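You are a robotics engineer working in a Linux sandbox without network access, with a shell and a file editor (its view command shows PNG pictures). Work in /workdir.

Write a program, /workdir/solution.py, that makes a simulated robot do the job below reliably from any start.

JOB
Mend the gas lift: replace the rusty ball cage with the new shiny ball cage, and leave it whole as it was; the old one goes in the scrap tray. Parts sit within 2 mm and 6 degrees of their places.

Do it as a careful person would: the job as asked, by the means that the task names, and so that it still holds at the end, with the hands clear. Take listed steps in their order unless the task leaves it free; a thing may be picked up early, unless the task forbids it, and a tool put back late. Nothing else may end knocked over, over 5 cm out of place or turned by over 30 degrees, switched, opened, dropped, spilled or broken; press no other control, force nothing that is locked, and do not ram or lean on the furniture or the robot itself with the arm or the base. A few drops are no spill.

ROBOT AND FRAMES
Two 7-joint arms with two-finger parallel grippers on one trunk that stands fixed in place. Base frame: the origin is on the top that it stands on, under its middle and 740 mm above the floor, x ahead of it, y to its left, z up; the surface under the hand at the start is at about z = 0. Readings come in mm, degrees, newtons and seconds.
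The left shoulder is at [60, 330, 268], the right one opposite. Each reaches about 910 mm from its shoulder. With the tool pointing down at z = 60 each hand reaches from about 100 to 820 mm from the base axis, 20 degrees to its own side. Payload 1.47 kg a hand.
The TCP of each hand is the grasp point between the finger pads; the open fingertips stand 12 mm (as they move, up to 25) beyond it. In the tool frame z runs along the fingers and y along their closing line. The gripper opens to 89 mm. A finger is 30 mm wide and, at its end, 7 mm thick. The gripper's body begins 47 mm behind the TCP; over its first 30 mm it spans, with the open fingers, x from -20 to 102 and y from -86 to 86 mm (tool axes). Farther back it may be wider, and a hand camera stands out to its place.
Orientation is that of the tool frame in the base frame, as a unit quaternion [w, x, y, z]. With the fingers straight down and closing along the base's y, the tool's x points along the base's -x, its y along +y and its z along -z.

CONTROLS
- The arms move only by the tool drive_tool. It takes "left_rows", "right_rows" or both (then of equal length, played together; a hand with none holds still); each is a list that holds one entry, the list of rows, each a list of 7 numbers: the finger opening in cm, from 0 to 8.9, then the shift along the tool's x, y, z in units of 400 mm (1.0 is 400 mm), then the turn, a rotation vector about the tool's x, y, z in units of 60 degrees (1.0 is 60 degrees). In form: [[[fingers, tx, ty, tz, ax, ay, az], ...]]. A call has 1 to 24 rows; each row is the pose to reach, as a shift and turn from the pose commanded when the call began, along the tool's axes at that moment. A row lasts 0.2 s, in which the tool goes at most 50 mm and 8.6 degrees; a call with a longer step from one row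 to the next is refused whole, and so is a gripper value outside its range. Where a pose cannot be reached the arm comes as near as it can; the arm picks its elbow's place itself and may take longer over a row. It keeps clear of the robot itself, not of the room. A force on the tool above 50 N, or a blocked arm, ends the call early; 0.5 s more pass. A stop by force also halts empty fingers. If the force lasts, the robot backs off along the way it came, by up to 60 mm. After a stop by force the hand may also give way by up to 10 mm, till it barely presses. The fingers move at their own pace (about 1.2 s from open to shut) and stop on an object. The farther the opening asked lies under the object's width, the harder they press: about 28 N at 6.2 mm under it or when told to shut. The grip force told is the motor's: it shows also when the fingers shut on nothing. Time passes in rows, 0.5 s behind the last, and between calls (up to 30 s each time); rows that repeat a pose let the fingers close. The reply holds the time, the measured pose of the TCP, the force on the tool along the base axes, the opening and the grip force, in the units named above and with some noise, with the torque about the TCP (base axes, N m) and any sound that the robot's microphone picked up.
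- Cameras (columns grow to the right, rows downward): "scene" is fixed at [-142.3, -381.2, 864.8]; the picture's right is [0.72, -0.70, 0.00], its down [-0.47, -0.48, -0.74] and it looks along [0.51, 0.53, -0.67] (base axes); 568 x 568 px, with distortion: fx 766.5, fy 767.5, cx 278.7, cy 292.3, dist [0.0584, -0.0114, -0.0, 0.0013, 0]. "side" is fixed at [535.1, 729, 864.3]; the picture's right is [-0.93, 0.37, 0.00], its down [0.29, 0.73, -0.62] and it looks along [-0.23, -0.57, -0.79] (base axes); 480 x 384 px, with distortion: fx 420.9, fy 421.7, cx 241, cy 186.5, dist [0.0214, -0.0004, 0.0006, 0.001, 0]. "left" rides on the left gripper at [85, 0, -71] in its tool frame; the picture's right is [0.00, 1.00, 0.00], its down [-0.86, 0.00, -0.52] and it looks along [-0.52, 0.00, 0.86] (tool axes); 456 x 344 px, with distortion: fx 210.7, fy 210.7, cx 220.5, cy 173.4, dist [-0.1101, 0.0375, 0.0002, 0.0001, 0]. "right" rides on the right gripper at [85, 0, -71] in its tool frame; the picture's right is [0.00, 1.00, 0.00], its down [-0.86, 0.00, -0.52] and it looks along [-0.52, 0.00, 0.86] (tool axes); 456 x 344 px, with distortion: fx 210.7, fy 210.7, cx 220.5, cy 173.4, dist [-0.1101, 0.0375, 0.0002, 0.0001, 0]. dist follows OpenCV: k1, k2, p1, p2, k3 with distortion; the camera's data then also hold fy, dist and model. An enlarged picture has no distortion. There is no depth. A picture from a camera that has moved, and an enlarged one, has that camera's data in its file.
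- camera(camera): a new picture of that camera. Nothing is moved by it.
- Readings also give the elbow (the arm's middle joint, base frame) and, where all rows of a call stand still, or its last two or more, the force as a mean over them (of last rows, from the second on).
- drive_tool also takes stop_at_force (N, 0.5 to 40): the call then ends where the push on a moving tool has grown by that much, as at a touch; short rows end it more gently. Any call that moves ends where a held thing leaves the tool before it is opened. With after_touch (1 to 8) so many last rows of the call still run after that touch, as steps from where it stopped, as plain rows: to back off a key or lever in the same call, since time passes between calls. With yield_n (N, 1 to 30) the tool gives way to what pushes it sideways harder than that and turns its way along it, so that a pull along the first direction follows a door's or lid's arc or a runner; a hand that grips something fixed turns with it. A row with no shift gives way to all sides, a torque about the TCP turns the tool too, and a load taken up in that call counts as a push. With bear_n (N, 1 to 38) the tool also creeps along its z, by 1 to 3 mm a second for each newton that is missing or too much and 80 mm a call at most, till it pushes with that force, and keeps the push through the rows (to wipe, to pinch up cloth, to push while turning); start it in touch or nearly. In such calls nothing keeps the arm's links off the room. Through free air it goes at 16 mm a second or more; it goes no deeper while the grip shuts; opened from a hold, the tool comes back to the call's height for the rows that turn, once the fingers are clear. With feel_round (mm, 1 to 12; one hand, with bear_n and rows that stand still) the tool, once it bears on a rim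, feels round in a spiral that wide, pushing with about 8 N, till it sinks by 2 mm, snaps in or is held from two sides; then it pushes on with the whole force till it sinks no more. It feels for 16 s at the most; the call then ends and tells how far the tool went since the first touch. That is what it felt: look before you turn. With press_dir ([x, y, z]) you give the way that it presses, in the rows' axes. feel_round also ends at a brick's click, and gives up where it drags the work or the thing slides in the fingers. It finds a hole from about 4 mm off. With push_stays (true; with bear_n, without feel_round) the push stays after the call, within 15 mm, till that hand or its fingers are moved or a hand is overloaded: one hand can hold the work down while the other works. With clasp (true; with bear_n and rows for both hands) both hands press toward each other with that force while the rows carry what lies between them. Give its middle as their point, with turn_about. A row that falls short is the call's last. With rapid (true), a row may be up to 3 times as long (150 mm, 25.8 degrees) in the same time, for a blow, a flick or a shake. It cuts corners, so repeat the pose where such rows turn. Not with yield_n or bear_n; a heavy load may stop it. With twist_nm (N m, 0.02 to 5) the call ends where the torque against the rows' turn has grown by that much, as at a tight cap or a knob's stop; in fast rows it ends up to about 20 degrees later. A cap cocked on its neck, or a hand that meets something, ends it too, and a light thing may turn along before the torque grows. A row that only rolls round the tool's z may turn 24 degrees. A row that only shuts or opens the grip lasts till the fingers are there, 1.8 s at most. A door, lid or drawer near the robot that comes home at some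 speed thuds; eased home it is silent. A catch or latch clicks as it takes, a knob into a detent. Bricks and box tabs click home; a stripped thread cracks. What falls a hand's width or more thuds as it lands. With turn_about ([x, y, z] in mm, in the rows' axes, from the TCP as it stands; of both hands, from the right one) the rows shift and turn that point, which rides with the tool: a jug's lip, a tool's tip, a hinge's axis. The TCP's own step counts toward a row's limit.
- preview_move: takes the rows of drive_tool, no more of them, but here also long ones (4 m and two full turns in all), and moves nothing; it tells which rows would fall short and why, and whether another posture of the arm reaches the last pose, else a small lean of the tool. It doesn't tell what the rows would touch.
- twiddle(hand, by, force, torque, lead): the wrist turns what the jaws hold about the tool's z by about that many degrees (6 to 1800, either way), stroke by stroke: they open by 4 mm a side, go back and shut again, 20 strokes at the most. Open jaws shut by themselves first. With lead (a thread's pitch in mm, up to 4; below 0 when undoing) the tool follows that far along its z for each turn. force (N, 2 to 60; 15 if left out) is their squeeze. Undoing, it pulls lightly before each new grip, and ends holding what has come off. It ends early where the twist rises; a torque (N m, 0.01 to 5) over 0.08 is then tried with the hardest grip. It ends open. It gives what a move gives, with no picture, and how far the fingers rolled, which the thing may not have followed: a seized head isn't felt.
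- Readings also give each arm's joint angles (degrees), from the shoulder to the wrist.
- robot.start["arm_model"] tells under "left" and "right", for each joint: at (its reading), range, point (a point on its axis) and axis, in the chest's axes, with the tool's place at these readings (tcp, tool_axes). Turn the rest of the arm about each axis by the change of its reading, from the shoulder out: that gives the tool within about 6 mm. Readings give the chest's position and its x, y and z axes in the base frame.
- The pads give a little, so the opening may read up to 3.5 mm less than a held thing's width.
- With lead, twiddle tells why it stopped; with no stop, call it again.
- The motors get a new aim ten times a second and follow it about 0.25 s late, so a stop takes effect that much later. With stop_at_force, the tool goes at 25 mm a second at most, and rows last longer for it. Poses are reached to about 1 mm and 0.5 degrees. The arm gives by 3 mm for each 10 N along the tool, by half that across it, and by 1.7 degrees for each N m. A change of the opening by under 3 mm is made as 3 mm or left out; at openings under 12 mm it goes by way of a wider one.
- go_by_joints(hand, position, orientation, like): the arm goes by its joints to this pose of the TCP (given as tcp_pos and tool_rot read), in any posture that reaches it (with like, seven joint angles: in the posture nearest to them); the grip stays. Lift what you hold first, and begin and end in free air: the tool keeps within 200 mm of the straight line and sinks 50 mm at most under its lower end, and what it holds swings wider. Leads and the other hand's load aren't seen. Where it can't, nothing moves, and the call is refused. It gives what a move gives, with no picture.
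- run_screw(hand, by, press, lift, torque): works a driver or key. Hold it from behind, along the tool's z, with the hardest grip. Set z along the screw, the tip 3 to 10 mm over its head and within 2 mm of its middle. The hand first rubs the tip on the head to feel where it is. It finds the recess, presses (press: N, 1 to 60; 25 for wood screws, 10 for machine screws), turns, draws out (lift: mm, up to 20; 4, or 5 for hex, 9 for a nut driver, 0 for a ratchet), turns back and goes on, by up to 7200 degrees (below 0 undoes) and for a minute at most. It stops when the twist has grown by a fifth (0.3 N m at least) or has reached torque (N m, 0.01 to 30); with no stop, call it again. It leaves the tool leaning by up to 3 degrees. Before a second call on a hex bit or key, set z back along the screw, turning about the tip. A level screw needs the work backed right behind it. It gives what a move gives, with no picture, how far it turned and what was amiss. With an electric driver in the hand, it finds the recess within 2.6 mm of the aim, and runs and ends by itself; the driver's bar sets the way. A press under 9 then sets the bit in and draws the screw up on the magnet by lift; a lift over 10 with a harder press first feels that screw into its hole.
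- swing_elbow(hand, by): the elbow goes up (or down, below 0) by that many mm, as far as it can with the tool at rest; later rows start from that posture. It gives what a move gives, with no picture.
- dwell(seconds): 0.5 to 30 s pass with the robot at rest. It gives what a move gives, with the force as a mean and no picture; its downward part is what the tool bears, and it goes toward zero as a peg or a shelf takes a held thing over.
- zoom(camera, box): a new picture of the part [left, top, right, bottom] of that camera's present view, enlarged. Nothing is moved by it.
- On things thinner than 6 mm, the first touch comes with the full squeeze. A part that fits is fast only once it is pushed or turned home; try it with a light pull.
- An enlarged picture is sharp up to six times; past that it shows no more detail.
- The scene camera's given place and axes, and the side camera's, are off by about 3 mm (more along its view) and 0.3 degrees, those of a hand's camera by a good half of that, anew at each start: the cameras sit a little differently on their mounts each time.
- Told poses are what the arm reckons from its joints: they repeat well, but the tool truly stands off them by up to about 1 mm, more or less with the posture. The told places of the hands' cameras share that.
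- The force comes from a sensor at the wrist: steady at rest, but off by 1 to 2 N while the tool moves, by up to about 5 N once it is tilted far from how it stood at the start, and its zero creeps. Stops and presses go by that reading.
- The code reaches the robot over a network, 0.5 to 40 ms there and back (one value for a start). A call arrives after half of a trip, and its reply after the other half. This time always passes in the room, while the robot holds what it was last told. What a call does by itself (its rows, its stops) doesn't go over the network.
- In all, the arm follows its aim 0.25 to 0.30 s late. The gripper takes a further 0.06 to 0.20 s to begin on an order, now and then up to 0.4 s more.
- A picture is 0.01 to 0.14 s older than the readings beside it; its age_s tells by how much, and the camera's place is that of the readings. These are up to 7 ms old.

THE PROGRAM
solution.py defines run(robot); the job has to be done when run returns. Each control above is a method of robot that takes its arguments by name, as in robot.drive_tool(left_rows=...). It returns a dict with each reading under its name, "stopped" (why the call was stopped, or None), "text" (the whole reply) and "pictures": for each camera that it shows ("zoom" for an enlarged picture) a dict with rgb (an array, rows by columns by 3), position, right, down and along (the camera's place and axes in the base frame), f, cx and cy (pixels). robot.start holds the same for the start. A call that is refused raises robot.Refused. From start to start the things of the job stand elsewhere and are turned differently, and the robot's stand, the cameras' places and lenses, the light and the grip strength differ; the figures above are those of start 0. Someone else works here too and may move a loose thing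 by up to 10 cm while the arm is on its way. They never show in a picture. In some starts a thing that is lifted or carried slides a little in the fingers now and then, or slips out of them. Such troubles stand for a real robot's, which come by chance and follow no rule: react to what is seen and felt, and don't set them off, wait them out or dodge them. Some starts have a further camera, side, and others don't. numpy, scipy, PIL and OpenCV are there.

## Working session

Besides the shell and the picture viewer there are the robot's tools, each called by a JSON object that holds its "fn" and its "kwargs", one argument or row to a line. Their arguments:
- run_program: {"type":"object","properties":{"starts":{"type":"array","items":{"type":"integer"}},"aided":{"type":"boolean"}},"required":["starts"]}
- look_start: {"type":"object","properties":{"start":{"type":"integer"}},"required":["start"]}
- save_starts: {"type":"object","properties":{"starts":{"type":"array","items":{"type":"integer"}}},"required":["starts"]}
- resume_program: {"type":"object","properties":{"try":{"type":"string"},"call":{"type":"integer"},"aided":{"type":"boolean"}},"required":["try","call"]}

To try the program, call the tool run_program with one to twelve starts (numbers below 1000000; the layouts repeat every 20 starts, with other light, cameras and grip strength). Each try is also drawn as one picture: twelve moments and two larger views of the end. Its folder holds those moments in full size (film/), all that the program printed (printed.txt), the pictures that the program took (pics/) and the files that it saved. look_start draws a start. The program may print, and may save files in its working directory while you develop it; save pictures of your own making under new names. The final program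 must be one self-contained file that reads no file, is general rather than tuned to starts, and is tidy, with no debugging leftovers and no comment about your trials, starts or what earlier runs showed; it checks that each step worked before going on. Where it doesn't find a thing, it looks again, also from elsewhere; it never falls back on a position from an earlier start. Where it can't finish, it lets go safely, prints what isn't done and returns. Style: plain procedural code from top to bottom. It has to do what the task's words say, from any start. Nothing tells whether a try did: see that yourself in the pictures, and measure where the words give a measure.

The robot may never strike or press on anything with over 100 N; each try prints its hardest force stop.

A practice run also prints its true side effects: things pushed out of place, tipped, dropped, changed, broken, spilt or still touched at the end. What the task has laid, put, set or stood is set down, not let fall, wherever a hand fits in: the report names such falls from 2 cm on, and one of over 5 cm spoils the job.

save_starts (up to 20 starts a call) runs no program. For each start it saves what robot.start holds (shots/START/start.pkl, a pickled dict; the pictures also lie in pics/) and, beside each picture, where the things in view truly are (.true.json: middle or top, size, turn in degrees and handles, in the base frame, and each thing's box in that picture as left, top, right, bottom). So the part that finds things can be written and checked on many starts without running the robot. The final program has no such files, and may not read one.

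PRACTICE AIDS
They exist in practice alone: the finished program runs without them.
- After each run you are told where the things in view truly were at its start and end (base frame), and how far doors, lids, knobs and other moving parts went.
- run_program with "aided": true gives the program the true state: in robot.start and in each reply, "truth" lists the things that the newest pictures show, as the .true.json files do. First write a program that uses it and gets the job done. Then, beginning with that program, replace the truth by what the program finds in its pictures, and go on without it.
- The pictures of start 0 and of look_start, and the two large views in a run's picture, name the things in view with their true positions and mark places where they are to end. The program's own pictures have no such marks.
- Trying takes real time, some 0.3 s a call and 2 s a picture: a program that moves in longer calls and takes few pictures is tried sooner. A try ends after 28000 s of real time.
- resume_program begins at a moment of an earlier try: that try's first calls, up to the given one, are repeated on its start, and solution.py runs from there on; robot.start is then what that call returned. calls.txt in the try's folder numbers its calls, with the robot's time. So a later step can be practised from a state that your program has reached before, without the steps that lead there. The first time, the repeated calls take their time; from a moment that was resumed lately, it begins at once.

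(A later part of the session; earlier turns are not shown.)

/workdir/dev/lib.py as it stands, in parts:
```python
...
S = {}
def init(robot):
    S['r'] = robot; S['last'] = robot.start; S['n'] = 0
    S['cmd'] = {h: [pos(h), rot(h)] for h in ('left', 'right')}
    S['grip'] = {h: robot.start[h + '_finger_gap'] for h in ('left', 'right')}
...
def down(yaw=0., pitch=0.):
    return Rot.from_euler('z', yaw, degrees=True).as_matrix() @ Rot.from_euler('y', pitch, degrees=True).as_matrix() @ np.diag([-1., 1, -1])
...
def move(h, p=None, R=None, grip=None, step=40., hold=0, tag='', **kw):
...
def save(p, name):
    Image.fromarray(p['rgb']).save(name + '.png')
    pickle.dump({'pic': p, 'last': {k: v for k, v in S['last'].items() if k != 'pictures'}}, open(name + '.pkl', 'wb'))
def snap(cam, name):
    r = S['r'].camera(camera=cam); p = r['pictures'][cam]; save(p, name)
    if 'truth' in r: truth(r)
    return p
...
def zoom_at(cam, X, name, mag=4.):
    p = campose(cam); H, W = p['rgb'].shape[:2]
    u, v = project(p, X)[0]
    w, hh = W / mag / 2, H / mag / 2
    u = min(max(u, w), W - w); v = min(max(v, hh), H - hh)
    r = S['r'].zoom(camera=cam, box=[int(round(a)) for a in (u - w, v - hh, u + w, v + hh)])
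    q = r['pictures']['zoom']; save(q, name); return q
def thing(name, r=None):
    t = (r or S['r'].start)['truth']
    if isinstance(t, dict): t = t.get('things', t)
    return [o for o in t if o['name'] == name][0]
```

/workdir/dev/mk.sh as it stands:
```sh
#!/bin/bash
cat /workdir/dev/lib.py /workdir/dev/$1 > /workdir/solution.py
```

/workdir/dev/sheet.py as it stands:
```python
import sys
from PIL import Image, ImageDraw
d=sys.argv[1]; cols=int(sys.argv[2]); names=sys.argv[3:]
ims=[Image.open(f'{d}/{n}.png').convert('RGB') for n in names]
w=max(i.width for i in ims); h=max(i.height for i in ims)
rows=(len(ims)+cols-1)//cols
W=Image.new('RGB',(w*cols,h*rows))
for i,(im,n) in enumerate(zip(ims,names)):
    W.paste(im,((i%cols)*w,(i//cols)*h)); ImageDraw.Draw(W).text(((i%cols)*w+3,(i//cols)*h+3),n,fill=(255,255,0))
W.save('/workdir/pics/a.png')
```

```bash
cd /workdir; grep -v '^    T' runs/005_start0/printed.txt | grep -v 'stops so far' | cut -c1-160 | head -75; ls runs/005_start0; python3 dev/sheet.py runs/005_start0 3 tip touch p1_32 p2_0
```

```text
[1.7] above left p=[374.7 150.4 239.7] rot=[0.23 0.23 0.11] F=[ 0.2 -0.1  0. ] T=[-0.01, 0.01, 0.01] gap=30.3 gf=0.0 stop=
[3.5] at cap left p=[375.  150.  201.2] rot=[-0.11  0.    0.11] F=[0.  0.2 0. ] T=[-0.04, 0.01, 0.01] gap=30.3 gf=0.2 stop=
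[4.8] grip left p=[375.1 150.4 201.2] rot=[0.   0.   0.11] F=[0.1 1.7 0.5] T=[0.02, 0.02, 0.01] gap=20.0 gf=28.1 stop=
[7.4] up left p=[374.8 149.7 231.5] rot=[-0.11  0.    0.11] F=[-0.1 -0.1  0. ] T=[0.01, -0.01, 0.0] gap=20.0 gf=27.7 stop=
      >> heard: pop
[8.7]  left p=[265.4 230.1 244.8] rot=[-0.11 -0.11  0.11] F=[-0.1  0.   0. ] T=[-0.01, -0.01, 0.0] gap=19.2 gf=0.1 stop=
[9.5]  left p=[264.4 230.  210.2] rot=[0.   0.   0.11] F=[-0.1  0.1 -0.1] T=[-0.02, -0.01, 0.0] gap=0.0 gf=21.0 stop=stopped in row 2 (left hand): the held thin
      >> heard: thud
[24.0] set cap left p=[264.5 229.7  24.2] rot=[-0.11  0.    0.11] F=[ 0.4 -0.2  0.5] T=[-0.02, 0.04, 0.0] gap=0.0 gf=20.6 stop=stopped in row 16 (left hand): th
[25.3] grip left p=[264.4 229.7  25. ] rot=[-0.11  0.    0.11] F=[ 0.1 -0.9  2.1] T=[0.02, 0.02, 0.02] gap=29.6 gf=0.1 stop=
[27.1]  left p=[263.6 229.9 244.7] rot=[-0.11 -0.11  0.11] F=[ 0.2 -0.1 -0.2] T=[0.01, 0.04, 0.0] gap=30.0 gf=0.0 stop=
[28.4] above left p=[375.  150.2 240.1] rot=[0.11 0.   0.11] F=[ 0.1  0.2 -0.1] T=[-0.02, 0.01, 0.0] gap=40.0 gf=0.0 stop=
[29.7]  left p=[374.8 150.3 199.6] rot=[-0.11 -0.11  0.11] F=[-0.1  0.   0. ] T=[0.0, 0.0, 0.0] gap=40.0 gf=0.1 stop=
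[31.6] touch tube left p=[374.3 150.1 193.7] rot=[ 0.   -0.11  0.11] F=[-0.1  0.2  0.6] T=[0.0, 0.04, 0.01] gap=40.0 gf=0.5 stop=stopped in row 7 (left hand): t
[32.6]  left p=[374.4 150.  193.7] rot=[-0.11 -0.11  0.11] F=[0.  0.2 0.4] T=[-0.01, 0.03, 0.01] gap=40.0 gf=0.1 stop=
--- press 0 g 33
[34.0] rdy left p=[374.2 150.4 196.8] rot=[-0.11 -0.11  0.11] F=[ 0.2  0.  -0.1] T=[0.0, 0.03, 0.0] gap=36.6 gf=0.0 stop=
[35.4] down left p=[374.4 150.2 194.4] rot=[-0.11 -0.11  0.11] F=[0.  0.2 0. ] T=[-0.03, 0.01, 0.01] gap=36.6 gf=0.1 stop=
[36.3] grip left p=[374.5 150.1 194.1] rot=[ 0.   -0.11  0.11] F=[0.3 0.8 1. ] T=[0.01, 0.03, 0.0] gap=34.0 gf=9.3 stop=
[37.8] lift left p=[374.5 150.1 199.6] rot=[-0.11 -0.23  0.11] F=[0.3 0.1 0. ] T=[-0.02, 0.05, 0.0] gap=34.0 gf=9.2 stop=
[39.2] back left p=[374.4 150.2 194.5] rot=[-0.11 -0.11  0.11] F=[ 0.2  0.1 -0.1] T=[-0.03, 0.03, 0.0] gap=34.0 gf=9.7 stop=
[40.2] grip left p=[374.4 150.2 194.4] rot=[-0.11 -0.11  0.11] F=[ 0.1 -0.1  0.1] T=[0.0, 0.01, 0.0] gap=38.5 gf=0.0 stop=
--- press 0 g 32
[41.5] rdy left p=[374.4 150.  196.3] rot=[-0.11 -0.11  0.11] F=[ 0.2 -0.2 -0.1] T=[0.02, 0.04, 0.0] gap=38.5 gf=0.2 stop=
[42.8] down left p=[374.4 149.9 194.2] rot=[-0.11 -0.11  0.11] F=[ 0.1  0.  -0.3] T=[-0.01, 0.02, 0.0] gap=38.5 gf=0.0 stop=
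[43.8] grip left p=[374.5 149.9 194.3] rot=[-0.11 -0.11  0.11] F=[0.1 0.1 0. ] T=[0.0, 0.02, 0.0] gap=34.0 gf=17.5 stop=
[45.3] lift left p=[374.5 150.1 199.7] rot=[-0.11 -0.23  0.11] F=[ 0.   0.  -0.3] T=[-0.01, 0.0, 0.0] gap=34.0 gf=17.3 stop=
[46.7] back left p=[374.5 150.  194.7] rot=[-0.11 -0.11  0.11] F=[0.1 0.1 0. ] T=[-0.02, 0.02, 0.0] gap=34.0 gf=17.3 stop=
[47.6] grip left p=[374.4 150.  194.7] rot=[-0.11 -0.11  0.11] F=[0.1 0.1 0.1] T=[-0.01, 0.03, 0.0] gap=38.1 gf=0.0 stop=
--- press 0 g 30
[49.0] rdy left p=[374.5 149.9 196.6] rot=[-0.11 -0.11  0.11] F=[-0.1  0.  -0.1] T=[-0.01, -0.01, 0.01] gap=38.1 gf=0.0 stop=
[50.3] down left p=[374.5 150.  194. ] rot=[-0.11 -0.11  0.11] F=[ 0.   0.  -0.2] T=[0.0, 0.0, 0.0] gap=38.1 gf=0.0 stop=
[51.4] grip left p=[374.6 150.2 194.4] rot=[ 0.   -0.11  0.11] F=[-0.1 -0.1  0.1] T=[0.0, -0.01, 0.0] gap=34.0 gf=17.7 stop=
[53.0] lift left p=[374.8 150.1 199.6] rot=[ 0.   -0.11  0.11] F=[-0.1  0.6  0. ] T=[0.0, 0.04, 0.0] gap=34.0 gf=17.7 stop=
[54.4] back left p=[374.7 150.  194.2] rot=[ 0.   -0.11  0.11] F=[-0.1  0.1  0.1] T=[-0.02, -0.01, 0.0] gap=34.0 gf=17.6 stop=
[55.3] grip left p=[374.7 150.1 194.2] rot=[ 0.   -0.11  0.11] F=[0.  0.1 0. ] T=[-0.02, 0.0, 0.0] gap=38.1 gf=0.1 stop=
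--- press 0 g 0
[56.6] rdy left p=[374.6 149.8 196.2] rot=[ 0.   -0.11  0.11] F=[ 0.2 -0.1 -0.1] T=[0.0, 0.02, 0.01] gap=38.1 gf=0.1 stop=
[58.0] down left p=[374.6 150.1 193.8] rot=[ 0.   -0.11  0.11] F=[ 0.3  0.1 -0.2] T=[-0.02, 0.04, 0.01] gap=38.1 gf=0.1 stop=
[59.1] grip left p=[374.6 150.  194.3] rot=[ 0.   -0.11  0.11] F=[0.8 0.3 1.5] T=[-0.01, 0.05, 0.0] gap=34.0 gf=28.0 stop=
[60.6] lift left p=[374.6 150.3 199.9] rot=[ 0.   -0.11  0.11] F=[ 0.2  0.  -0.1] T=[0.0, 0.03, 0.01] gap=34.0 gf=27.8 stop=
[62.1] back left p=[374.3 150.3 195. ] rot=[ 0.   -0.11  0.23] F=[0.1 0.  0. ] T=[-0.01, 0.01, 0.0] gap=34.0 gf=27.6 stop=
[63.0] grip left p=[374.4 150.3 195. ] rot=[ 0.   -0.11  0.23] F=[ 0.2  0.  -0.1] T=[0.0, 0.04, 0.0] gap=37.7 gf=0.1 stop=
--- press 1 g 32
[64.3] rdy left p=[374.8 150.3 196.2] rot=[ 0.   -0.11  0.23] F=[-0.1  0.  -0.2] T=[0.0, 0.0, 0.01] gap=38.1 gf=0.1 stop=
[65.7] down left p=[374.7 150.1 193.7] rot=[ 0.   -0.11  0.23] F=[-1.2  0.4  2.5] T=[0.04, 0.05, 0.02] gap=38.1 gf=0.2 stop=
[67.3] grip left p=[375.  150.  194.1] rot=[0.   0.   0.23] F=[-1.   0.5  2.8] T=[-0.01, 0.02, -0.01] gap=34.0 gf=16.3 stop=
[69.0] lift left p=[374.9 150.2 199.7] rot=[0.   0.   0.23] F=[ 0.2  0.  -0.1] T=[-0.01, 0.02, 0.0] gap=34.0 gf=16.6 stop=
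[70.5] back left p=[375.  150.  194.6] rot=[0.11 0.   0.23] F=[ 0.1 -0.1  0. ] T=[0.01, 0.01, 0.0] gap=34.0 gf=16.0 stop=
[71.4] grip left p=[375.  150.  194.6] rot=[0.11 0.   0.23] F=[ 0.1 -0.1 -0.1] T=[0.0, 0.02, 0.0] gap=38.1 gf=0.1 stop=
--- press 1 g 0
[72.7] rdy left p=[375.  149.9 196.2] rot=[0.11 0.   0.23] F=[ 0.  -0.1 -0.1] T=[0.0, 0.0, 0.01] gap=38.1 gf=0.0 stop=
[74.0] down left p=[374.5 150.2 193.7] rot=[0.   0.   0.23] F=[-0.7  0.3  2.9] T=[0.01, 0.03, 0.01] gap=38.1 gf=0.0 stop=
[75.4] grip left p=[374.7 150.  194.2] rot=[0.11 0.   0.23] F=[-0.8  0.3  2.8] T=[0.0, 0.01, 0.0] gap=34.0 gf=27.0 stop=
[77.1] lift left p=[374.4 150.3 199.4] rot=[0.   0.   0.23] F=[ 0.2  0.  -0.1] T=[-0.01, 0.03, 0.0] gap=34.0 gf=26.8 stop=
[78.5] back left p=[374.5 150.3 194.2] rot=[0.11 0.   0.23] F=[ 0.1  0.  -0.1] T=[-0.01, 0.02, 0.01] gap=34.0 gf=27.0 stop=
[80.0] grip left p=[374.6 150.3 194.3] rot=[0.11 0.   0.23] F=[ 0.  -0.1  0. ] T=[0.0, 0.01, 0.01] gap=38.1 gf=0.1 stop=
--- press 2 g 32
[81.3] rdy left p=[374.4 150.3 196.6] rot=[0.11 0.   0.23] F=[ 0.   0.1 -0.1] T=[-0.02, 0.01, 0.01] gap=38.1 gf=0.0 stop=
[82.9] down left p=[374.4 150.4 193.7] rot=[0.11 0.   0.23] F=[-1.8  1.   4.3] T=[0.02, 0.05, 0.01] gap=38.1 gf=0.8 stop=
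[84.4] grip left p=[374.9 150.4 194.1] rot=[0.11 0.   0.34] F=[-1.6  1.4  5.1] T=[-0.01, 0.06, -0.01] gap=34.0 gf=15.9 stop=
[86.1] lift left p=[374.9 150.3 199.3] rot=[0.11 0.   0.34] F=[ 0.1  0.2 -0.1] T=[-0.03, 0.02, 0.0] gap=34.0 gf=15.9 stop=
[87.5] back left p=[375.  150.3 194.3] rot=[0.11 0.   0.34] F=[ 0.2 -0.1  0. ] T=[0.0, 0.02, 0.01] gap=34.0 gf=15.6 stop=
[88.5] grip left p=[375.  150.3 194.3] rot=[0.11 0.   0.34] F=[ 0.2 -0.1  0.1] T=[0.0, 0.02, 0.01] gap=38.1 gf=0.0 stop=
--- press 2 g 0
[89.8] rdy left p=[374.8 150.3 196.2] rot=[0.11 0.   0.34] F=[ 0.2 -0.2  0.1] T=[0.02, 0.02, 0.01] gap=38.1 gf=0.0 stop=
[91.3] down left p=[375.  150.2 193.8] rot=[0.11 0.   0.34] F=[-1.6  1.2  4.9] T=[0.0, 0.04, 0.0] gap=38.1 gf=0.0 stop=
[92.5] grip left p=[375.3 150.1 194.3] rot=[0.11 0.   0.34] F=[0.1 2.7 5.1] T=[0.06, 0.05, 0.0] gap=34.0 gf=27.4 stop=
[94.2] lift left p=[375.1 150.2 199.1] rot=[ 0.11 -0.11  0.34] F=[ 2.9  1.5 -1. ] T=[0.0, -0.03, 0.01] gap=34.0 gf=27.7 stop=
[95.6] back left p=[375.1 150.1 195. ] rot=[ 0.11 -0.11  0.34] F=[2.7 1.1 0.9] T=[0.02, -0.02, 0.0] gap=34.0 gf=28.1 stop=
[97.1] grip left p=[374.6 150.1 194.3] rot=[ 0.11 -0.11 -0.11] F=[ 0.1  0.  -0.1] T=[0.0, 0.01, 0.01] gap=37.7 gf=0.0 stop=
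--- press -1.0 g 32
[98.4] rdy left p=[374.6 150.3 196.1] rot=[ 0.11 -0.11 -0.11] F=[0.1 0.  0.1] T=[-0.02, 0.03, 0.0] gap=38.1 gf=0.0 stop=
[99.5] down left p=[374.4 150.1 195.3] rot=[ 0.11 -0.11 -0.11] F=[0.1 0.1 0.2] T=[-0.01, 0.01, 0.01] gap=37.7 gf=0.0 stop=
[100.5] grip left p=[375.  150.2 196.8] rot=[ 0.11 -0.23 -0.11] F=[-0.5  0.7  3. ] T=[0.05, 0.02, 0.01] gap=31.8 gf=0.8 stop=
calls.txt
film
film.png
p-1.0_32.pkl
p-1.0_32.png
p-1.5_32.pkl
p-1.5_32.png
p0_0.pkl
p0_0.png
p0_30.pkl
p0_30.png
p0_32.pkl
p0_32.png
p0_33.pkl
p0_33.png
p1_0.pkl
p1_0.png
p1_32.pkl
p1_32.png
p2_0.pkl
p2_0.png
p2_32.pkl
p2_32.png
pics
printed.txt
solution.py
tip.pkl
tip.png
touch.pkl
touch.png
```

View /workdir/pics/a.png

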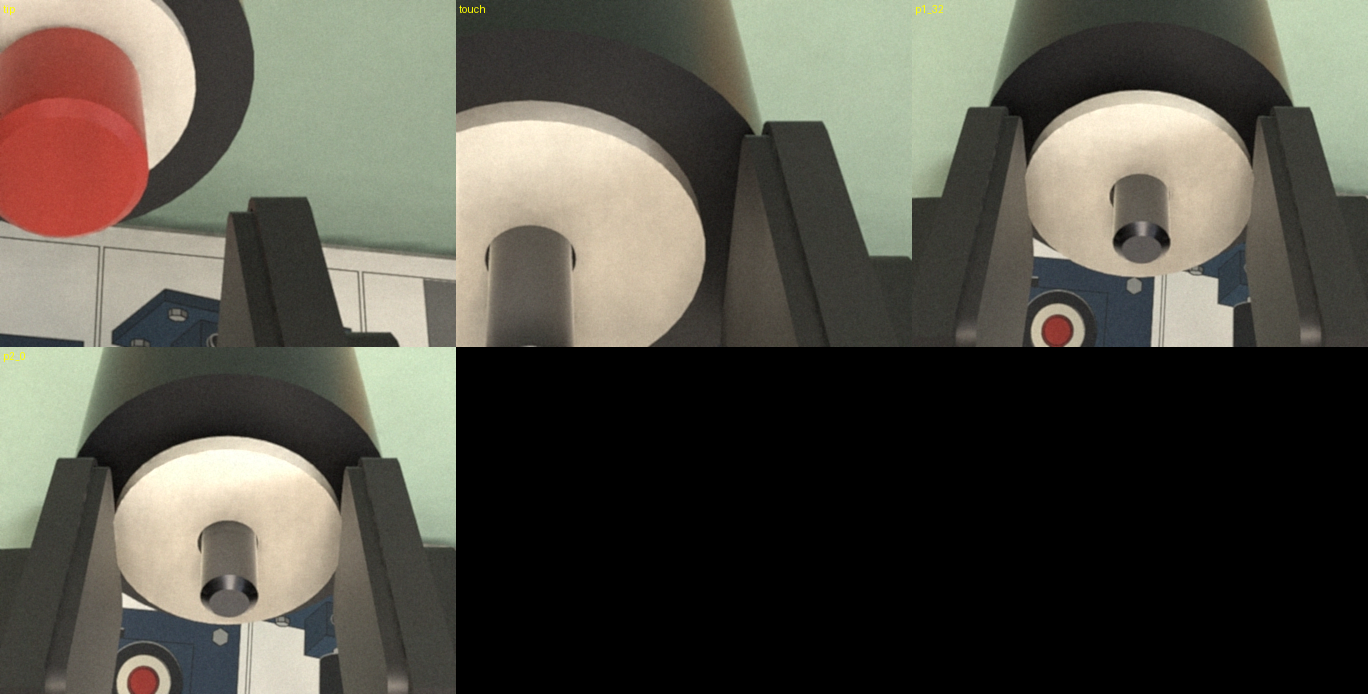

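View /workdir/runs/005_start0/film.png

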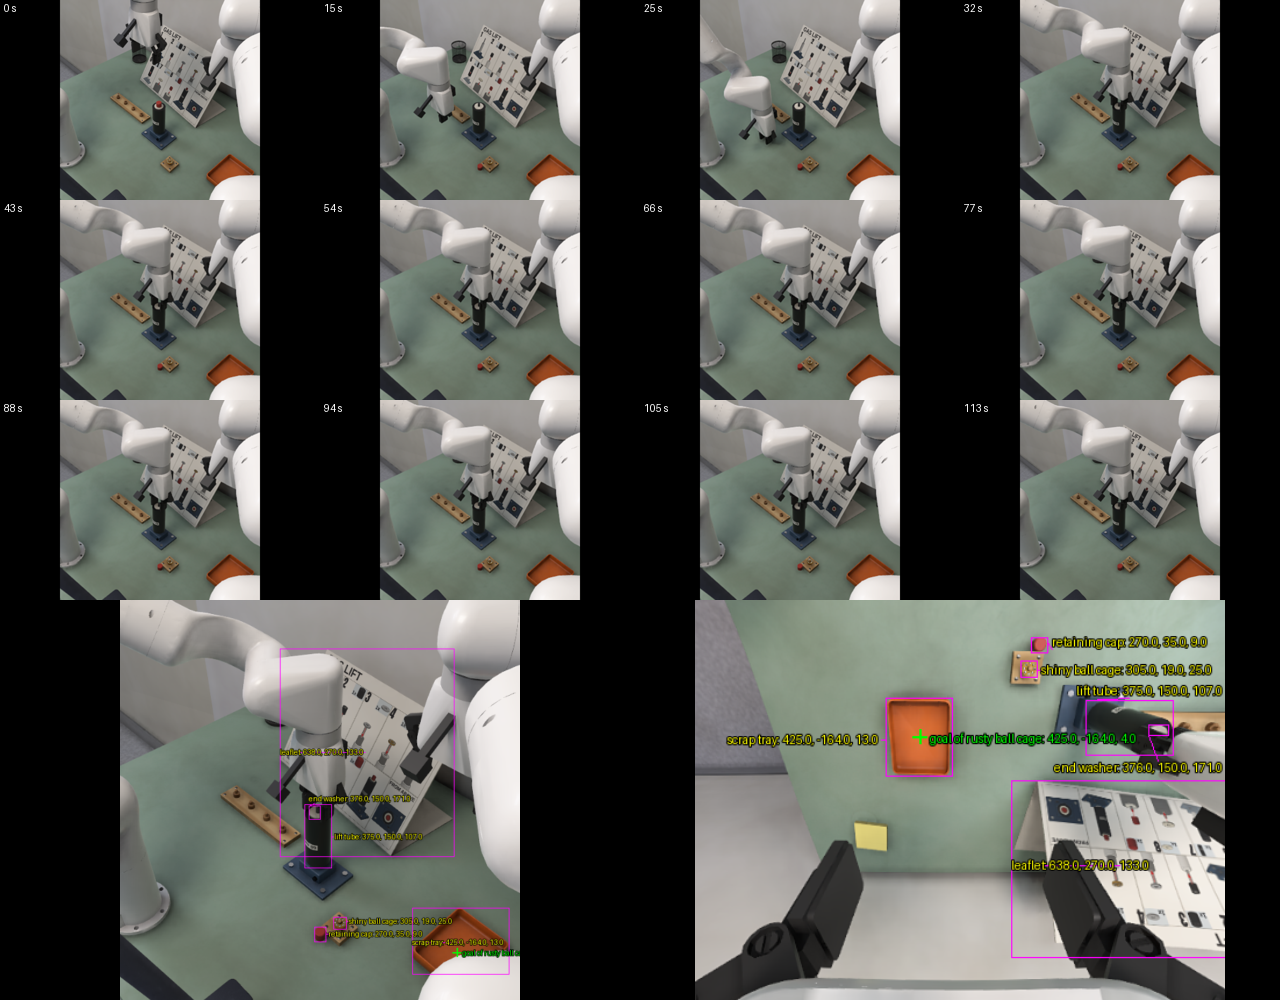

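```bash
cd /workdir/dev; cat > e4.py <<'EOF'
def prev(h, p, R):
    p0, R0 = S['cmd'][h]
    d = R0.T @ (np.array(p, float) - p0); w = Rot.from_matrix(R0.T @ R).as_rotvec(degrees=True)
    r = S['r'].preview_move(**{h + '_rows': [[[8.9, *map(float, d / 400), *map(float, w / 60)]]]})
    print(h, np.array(p), [k for k in r.keys() if k not in ('text', 'stopped', 'pictures', 'truth')], r['text'][:400].replace('\n', ' | '))
def run(robot):
    init(robot)
    L = np.array(thing('lift tube')['centre'][:2])
    for h in ('left', 'right'):
        for p in ([*L, 200], [*L, 330], [L[0], L[1] + 125, 40], [L[0], L[1] + 175, 40], [L[0], L[1] + 275, 40], [L[0] - 70, L[1] - 130, 40], [137, -79, 30]):
            prev(h, p, down())
    move('left', [200, 520, 400], down())
    h = 'right'
    move(h, [L[0], L[1], 400], down())
    move(h, [L[0], L[1], 260], down()); snap(h, 'a')
    move(h, [L[0], L[1] + 125, 260], down())
    move(h, [L[0], L[1] + 125, 70], down(), grip=50); snap(h, 'b'); zoom_at(h, [L[0], L[1] + 125, 25], 'peg', 4); zoom_at(h, [L[0], L[1] + 175, 25], 'peg2', 4)
    print(S['last']['text'])
    snap('scene', 's1')
    move(h, [L[0], L[1] + 125, 260], down())
    C = L + [-70, -130]
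    move(h, [*C, 260], down()); move(h, [*C, 75], down(), stop_at_force=10); snap(h, 'c'); zoom_at(h, [*C, 25], 'cage', 4)
    snap('scene', 's2')
EOF
./mk.sh e4.py; cd ..; python3 -c "
from PIL import Image
W=Image.new('RGB',(5*365,8*230))
for s in range(20):
  for k,c in enumerate(['left','right']):
    i=2*s+k
    W.paste(Image.open(f'shots/{s}/pics/000_{c}.png').crop((0,0,456,288)).resize((365,230)),((i%5)*365,(i//5)*230))
W.save('pics/all_hand.png')
"
```

```text
(no output)
```

{"fn": "run_program", "kwargs": {
  "starts": [15],
  "aided": true
}}

```text
start 15: the program ran to its end; ended at 21 s after 30 calls; force stops 0; side effects: none; picture: runs/006_start15/film.png
truly, at the start (base frame, mm): shiny ball cage middle [105.0, 70.0, 25.0], turned -90.0 degrees; lift tube middle [175.0, 200.0, 107.0], turned -90.0 degrees; end washer middle [175.0, 200.0, 171.0], turned -90.0 degrees; retaining cap middle [175.0, 200.0, 183.0], turned -90.0 degrees; scrap tray top [137.0, -79.0, 4.0], turned -80.0 degrees; leaflet middle [435.0, 214.0, 133.0], turned -83.0 degrees
truly, at the end (base frame, mm): shiny ball cage middle [105.0, 70.0, 25.0], turned -90.0 degrees; lift tube middle [175.0, 200.0, 107.0], turned -90.0 degrees; end washer middle [175.0, 200.0, 171.0], turned -90.0 degrees; retaining cap middle [175.0, 200.0, 183.0], turned -90.0 degrees; scrap tray top [137.0, -79.0, 4.0], turned -80.0 degrees; scrap tray middle [137.0, -79.0, 13.0], turned -80.0 degrees; leaflet middle [435.0, 214.0, 133.0], turned -83.0 degrees
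.0, 28.0]
    T lift tube [175.0, 200.0, 107.0] [50.0, 50.0, 125.0] -90.0 0 [45.0, 170.0]
    T end washer [175.0, 200.0, 171.0] [34.0, 34.0, 3.0] -90.0 0 [170.0, 173.0]
    T retaining cap [175.0, 200.0, 183.0] [20.0, 20.0, 18.0] -90.0 0 [174.0, 192.0]
clock: 9.0
left_tcp_pos: [199.3, 519.7, 399.6]
left_tool_rot: [-0.001, -0.001, 1.0, 0.0]
left_contact_force: [0.0, -0.1, -0.2]
left_wrist_torque: [0.01, 0.0, 0.0]
left_finger_gap: 88.8
left_gripper_force: 0.1
left_joint angles: [56.7, -80.6, -27.0, 117.4, -39.1, 134.9, -157.8]
left_elbow: [-75.0, 578.0, 361.9]
right_tcp_pos: [175.0, 325.5, 259.6]
right_tool_rot: [-0.001, 0.0, 1.0, -0.001]
right_contact_force: [0.1, 0.0, -0.1]
right_wrist_torque: [-0.01, 0.01, 0.0]
right_finger_gap: 50.0
right_gripper_force: 0.0
right_joint angles: [72.1, 46.6, 18.2, 45.2, -13.0, 89.8, -95.2]
right_elbow: [121.1, -90.1, 433.1]
right hand out of reach, approached as far as the arm can: row 1 (row 1: the arm would meet the other arm; short by 38.0 mm and 0.0 degrees)
right joints allow a turn about the tool's z of: [50.0, -50.0]
chest position: [0.0, 0.1, 268.0]
chest axes: [[1.0, 0.0, 0.0], [0.0, 1.0, 0.0], [0.0, 0.0, 1.0]]
    T shiny ball cage [105.0, 70.0, 25.0] [24.0, 24.0, 6.0] -90.0 0 [22.0, 28.0]
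    T lift tube [175.0, 200.0, 107.0] [50.0, 50.0, 125.0] -90.0 0 [45.0, 170.0]
    T end washer [175.0, 200.0, 171.0] [34.0, 34.0, 3.0] -90.0 0 [170.0, 173.0]
    T retaining cap [175.0, 200.0, 183.0] [20.0, 20.0, 18.0] -90.0 0 [174.0, 192.0]
[10.6]  right p=[174.6 323.8 297.4] rot=[0.11 0.23 0.11] F=[ 0.4  0.1 -0.1] T=[-0.01, 0.05, 0.01] gap=50.0 gf=0.2 stop=
[13.1]  right p=[103.9  67.7 296.6] rot=[0. 0. 0.] F=[ 0.2  0.1 -0.2] T=[-0.02, 0.03, 0.0] gap=50.0 gf=0.0 stop=
[21.1]  right p=[104.4  68.1 111.9] rot=[-0.11  0.    0.  ] F=[0.1 0.1 0.4] T=[-0.02, 0.01, 0.0] gap=50.0 gf=0.1 stop=
    T shiny ball cage [105.0, 70.0, 25.0] [24.0, 24.0, 6.0] -90.0 0 [22.0, 28.0]
    T lift tube [175.0, 200.0, 107.0] [50.0, 50.0, 125.0] -90.0 0 [45.0, 170.0]
    T end washer [175.0, 200.0, 171.0] [34.0, 34.0, 3.0] -90.0 0 [170.0, 173.0]
    T retaining cap [175.0, 200.0, 183.0] [20.0, 20.0, 18.0] -90.0 0 [174.0, 192.0]
    T shiny ball cage [105.0, 70.0, 25.0] [24.0, 24.0, 6.0] -90.0 0 [22.0, 28.0]
    T lift tube [175.0, 200.0, 107.0] [50.0, 50.0, 125.0] -90.0 0 [45.0, 170.0]
    T end washer [175.0, 200.0, 171.0] [34.0, 34.0, 3.0] -90.0 0 [170.0, 173.0]
    T retaining cap [175.0, 200.0, 183.0] [20.0, 20.0, 18.0] -90.0 0 [174.0, 192.0]
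```

View /workdir/pics/all_hand.png

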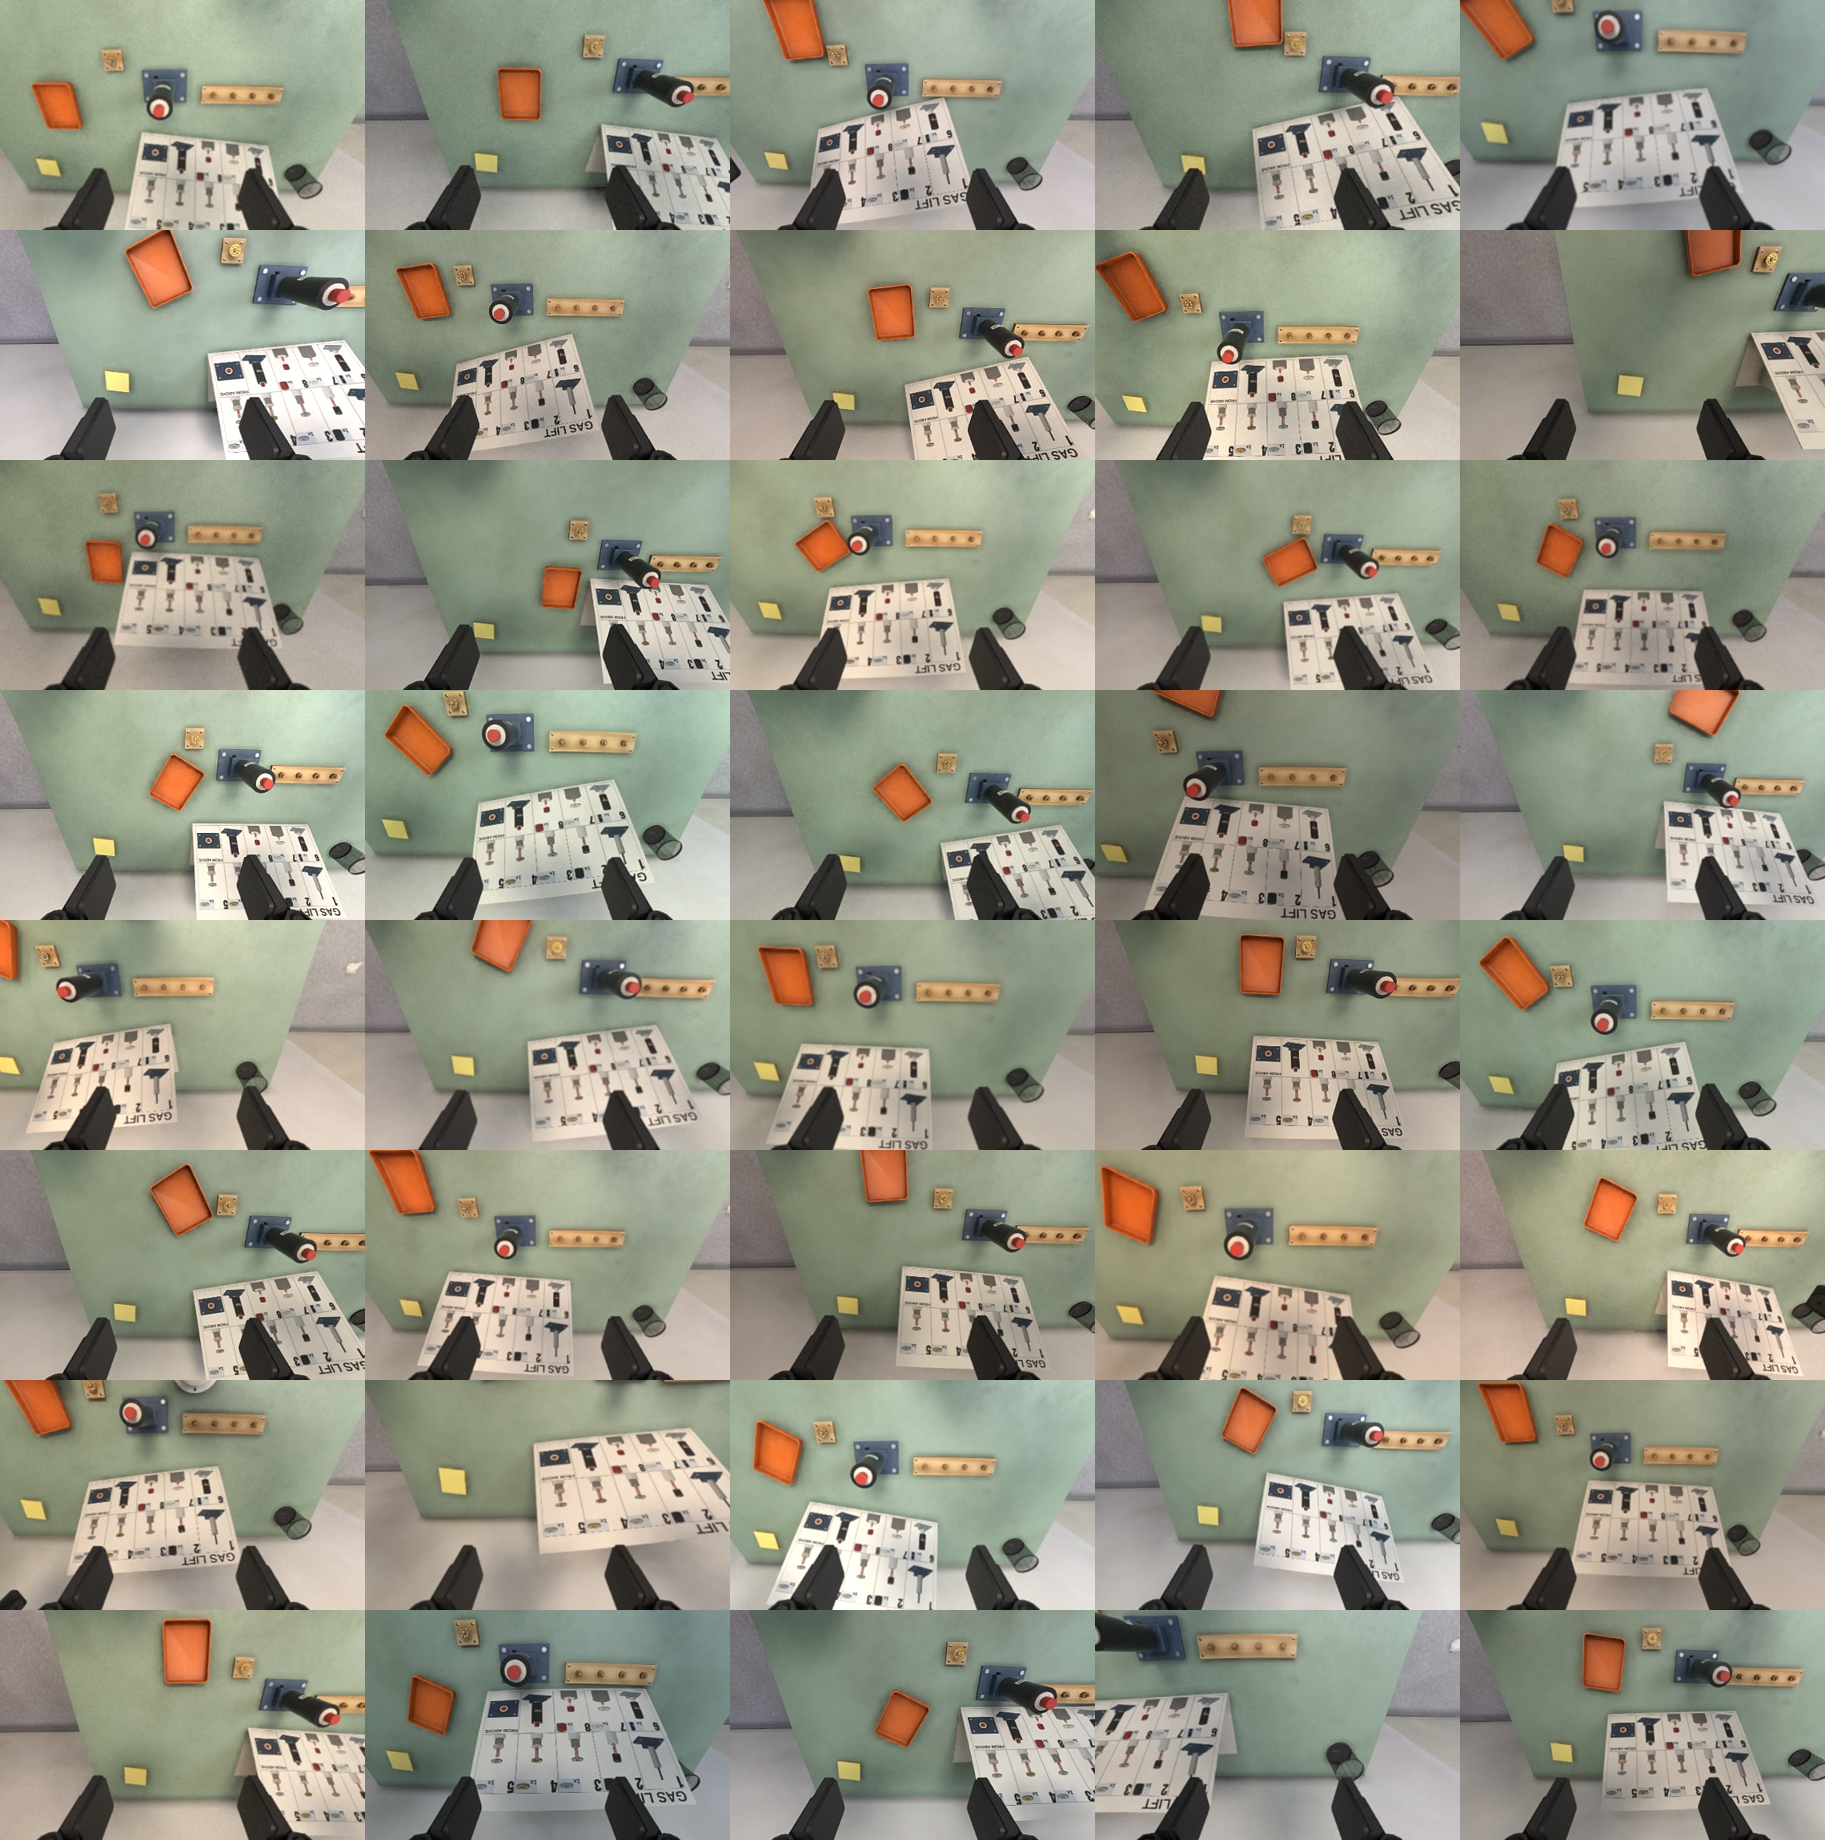

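```bash
cd /workdir; grep -v '^    T' runs/006_start15/printed.txt | cut -c1-330 | head -24; cat runs/006_start15/calls.txt | cut -c1-150 | tail -8; python3 dev/sheet.py runs/006_start15 3 a b c s1 s2 cage
```

```text
left [175. 200. 200.] ['every row is in reach'] every row is in reach
left [175. 200. 330.] ['every row is in reach'] every row is in reach
left [175. 325.  40.] ['left hand would fall short'] left hand would fall short: row 1 (row 1: the arm would meet the robot's body; short by 205.0 mm and 0.0 degrees; no clear posture reaches the last pose from here)
left [175. 375.  40.] ['left hand would fall short'] left hand would fall short: row 1 (row 1: the arm would meet the robot's body; short by 210.0 mm and 0.0 degrees; no clear posture reaches the last pose from here; it does with the tool turned by [-30.0, 0.0, 0.0] degrees about the base axes)
left [175. 475.  40.] ['left hand would fall short'] left hand would fall short: row 1 (row 1: joint 2, 7 at its end (1 is at the shoulder); short by 30.0 mm and 0.0 degrees; another posture of the arm reaches the last pose)
left [105.  70.  40.] ['every row is in reach'] every row is in reach
left [137 -79  30] ['every row is in reach'] every row is in reach
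right [175. 200. 200.] ['every row is in reach'] every row is in reach
right [175. 200. 330.] ['every row is in reach'] every row is in reach
right [175. 325.  40.] ['right hand would fall short'] right hand would fall short: row 1 (row 1: the arm would meet the other arm; short by 245.0 mm and 0.0 degrees; no clear posture reaches the last pose from here)
right [175. 375.  40.] ['right hand would fall short'] right hand would fall short: row 1 (row 1: the arm would meet the other arm; short by 332.0 mm and 0.0 degrees; no clear posture reaches the last pose from here)
right [175. 475.  40.] ['right hand would fall short'] right hand would fall short: row 1 (row 1: the arm would meet the other arm; short by 409.0 mm and 0.0 degrees; no clear posture reaches the last pose from here)
right [105.  70.  40.] ['every row is in reach'] every row is in reach
right [137 -79  30] ['every row is in reach'] every row is in reach
[2.6]  left p=[199.2 520.1 399.4] rot=[-0.11  0.    0.11] F=[ 0.  -0.2 -0.1] T=[0.02, 0.0, 0.0] gap=88.8 gf=0.0 stop=
[4.8]  right p=[175.1 200.  400.2] rot=[-0.11  0.    0.  ] F=[0.  0.2 0.1] T=[-0.02, 0.01, 0.0] gap=88.8 gf=0.2 stop=
[6.2]  right p=[174.9 200.3 260.7] rot=[0.   0.   0.11] F=[0.  0.1 0.3] T=[-0.01, 0.01, 0.0] gap=88.8 gf=0.1 stop=
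[7.7]  right p=[175.2 325.5 260. ] rot=[-0.11  0.11  0.  ] F=[-0.1  0.4  0. ] T=[-0.04, -0.02, 0.01] gap=88.8 gf=0.1 stop=
[9.0]  right p=[175.  325.5 259.6] rot=[-0.11  0.11  0.  ] F=[ 0.1  0.  -0.1] T=[-0.01, 0.01, 0.0] gap=50.0 gf=0.0 stop=
clock: 9.0
left_tcp_pos: [199.3, 519.7, 399.6]
left_tool_rot: [-0.001, -0.001, 1.0, 0.0]
left_contact_force: [0.0, -0.1, -0.2]
left_wrist_torque: [0.01, 0.0, 0.0]
23 9.2 s zoom
24 9.4 s camera
25 10.6 s drive_tool
26 13.1 s drive_tool
27 21.1 s drive_tool
28 21.1 s camera
29 21.2 s zoom
30 21.3 s camera
```

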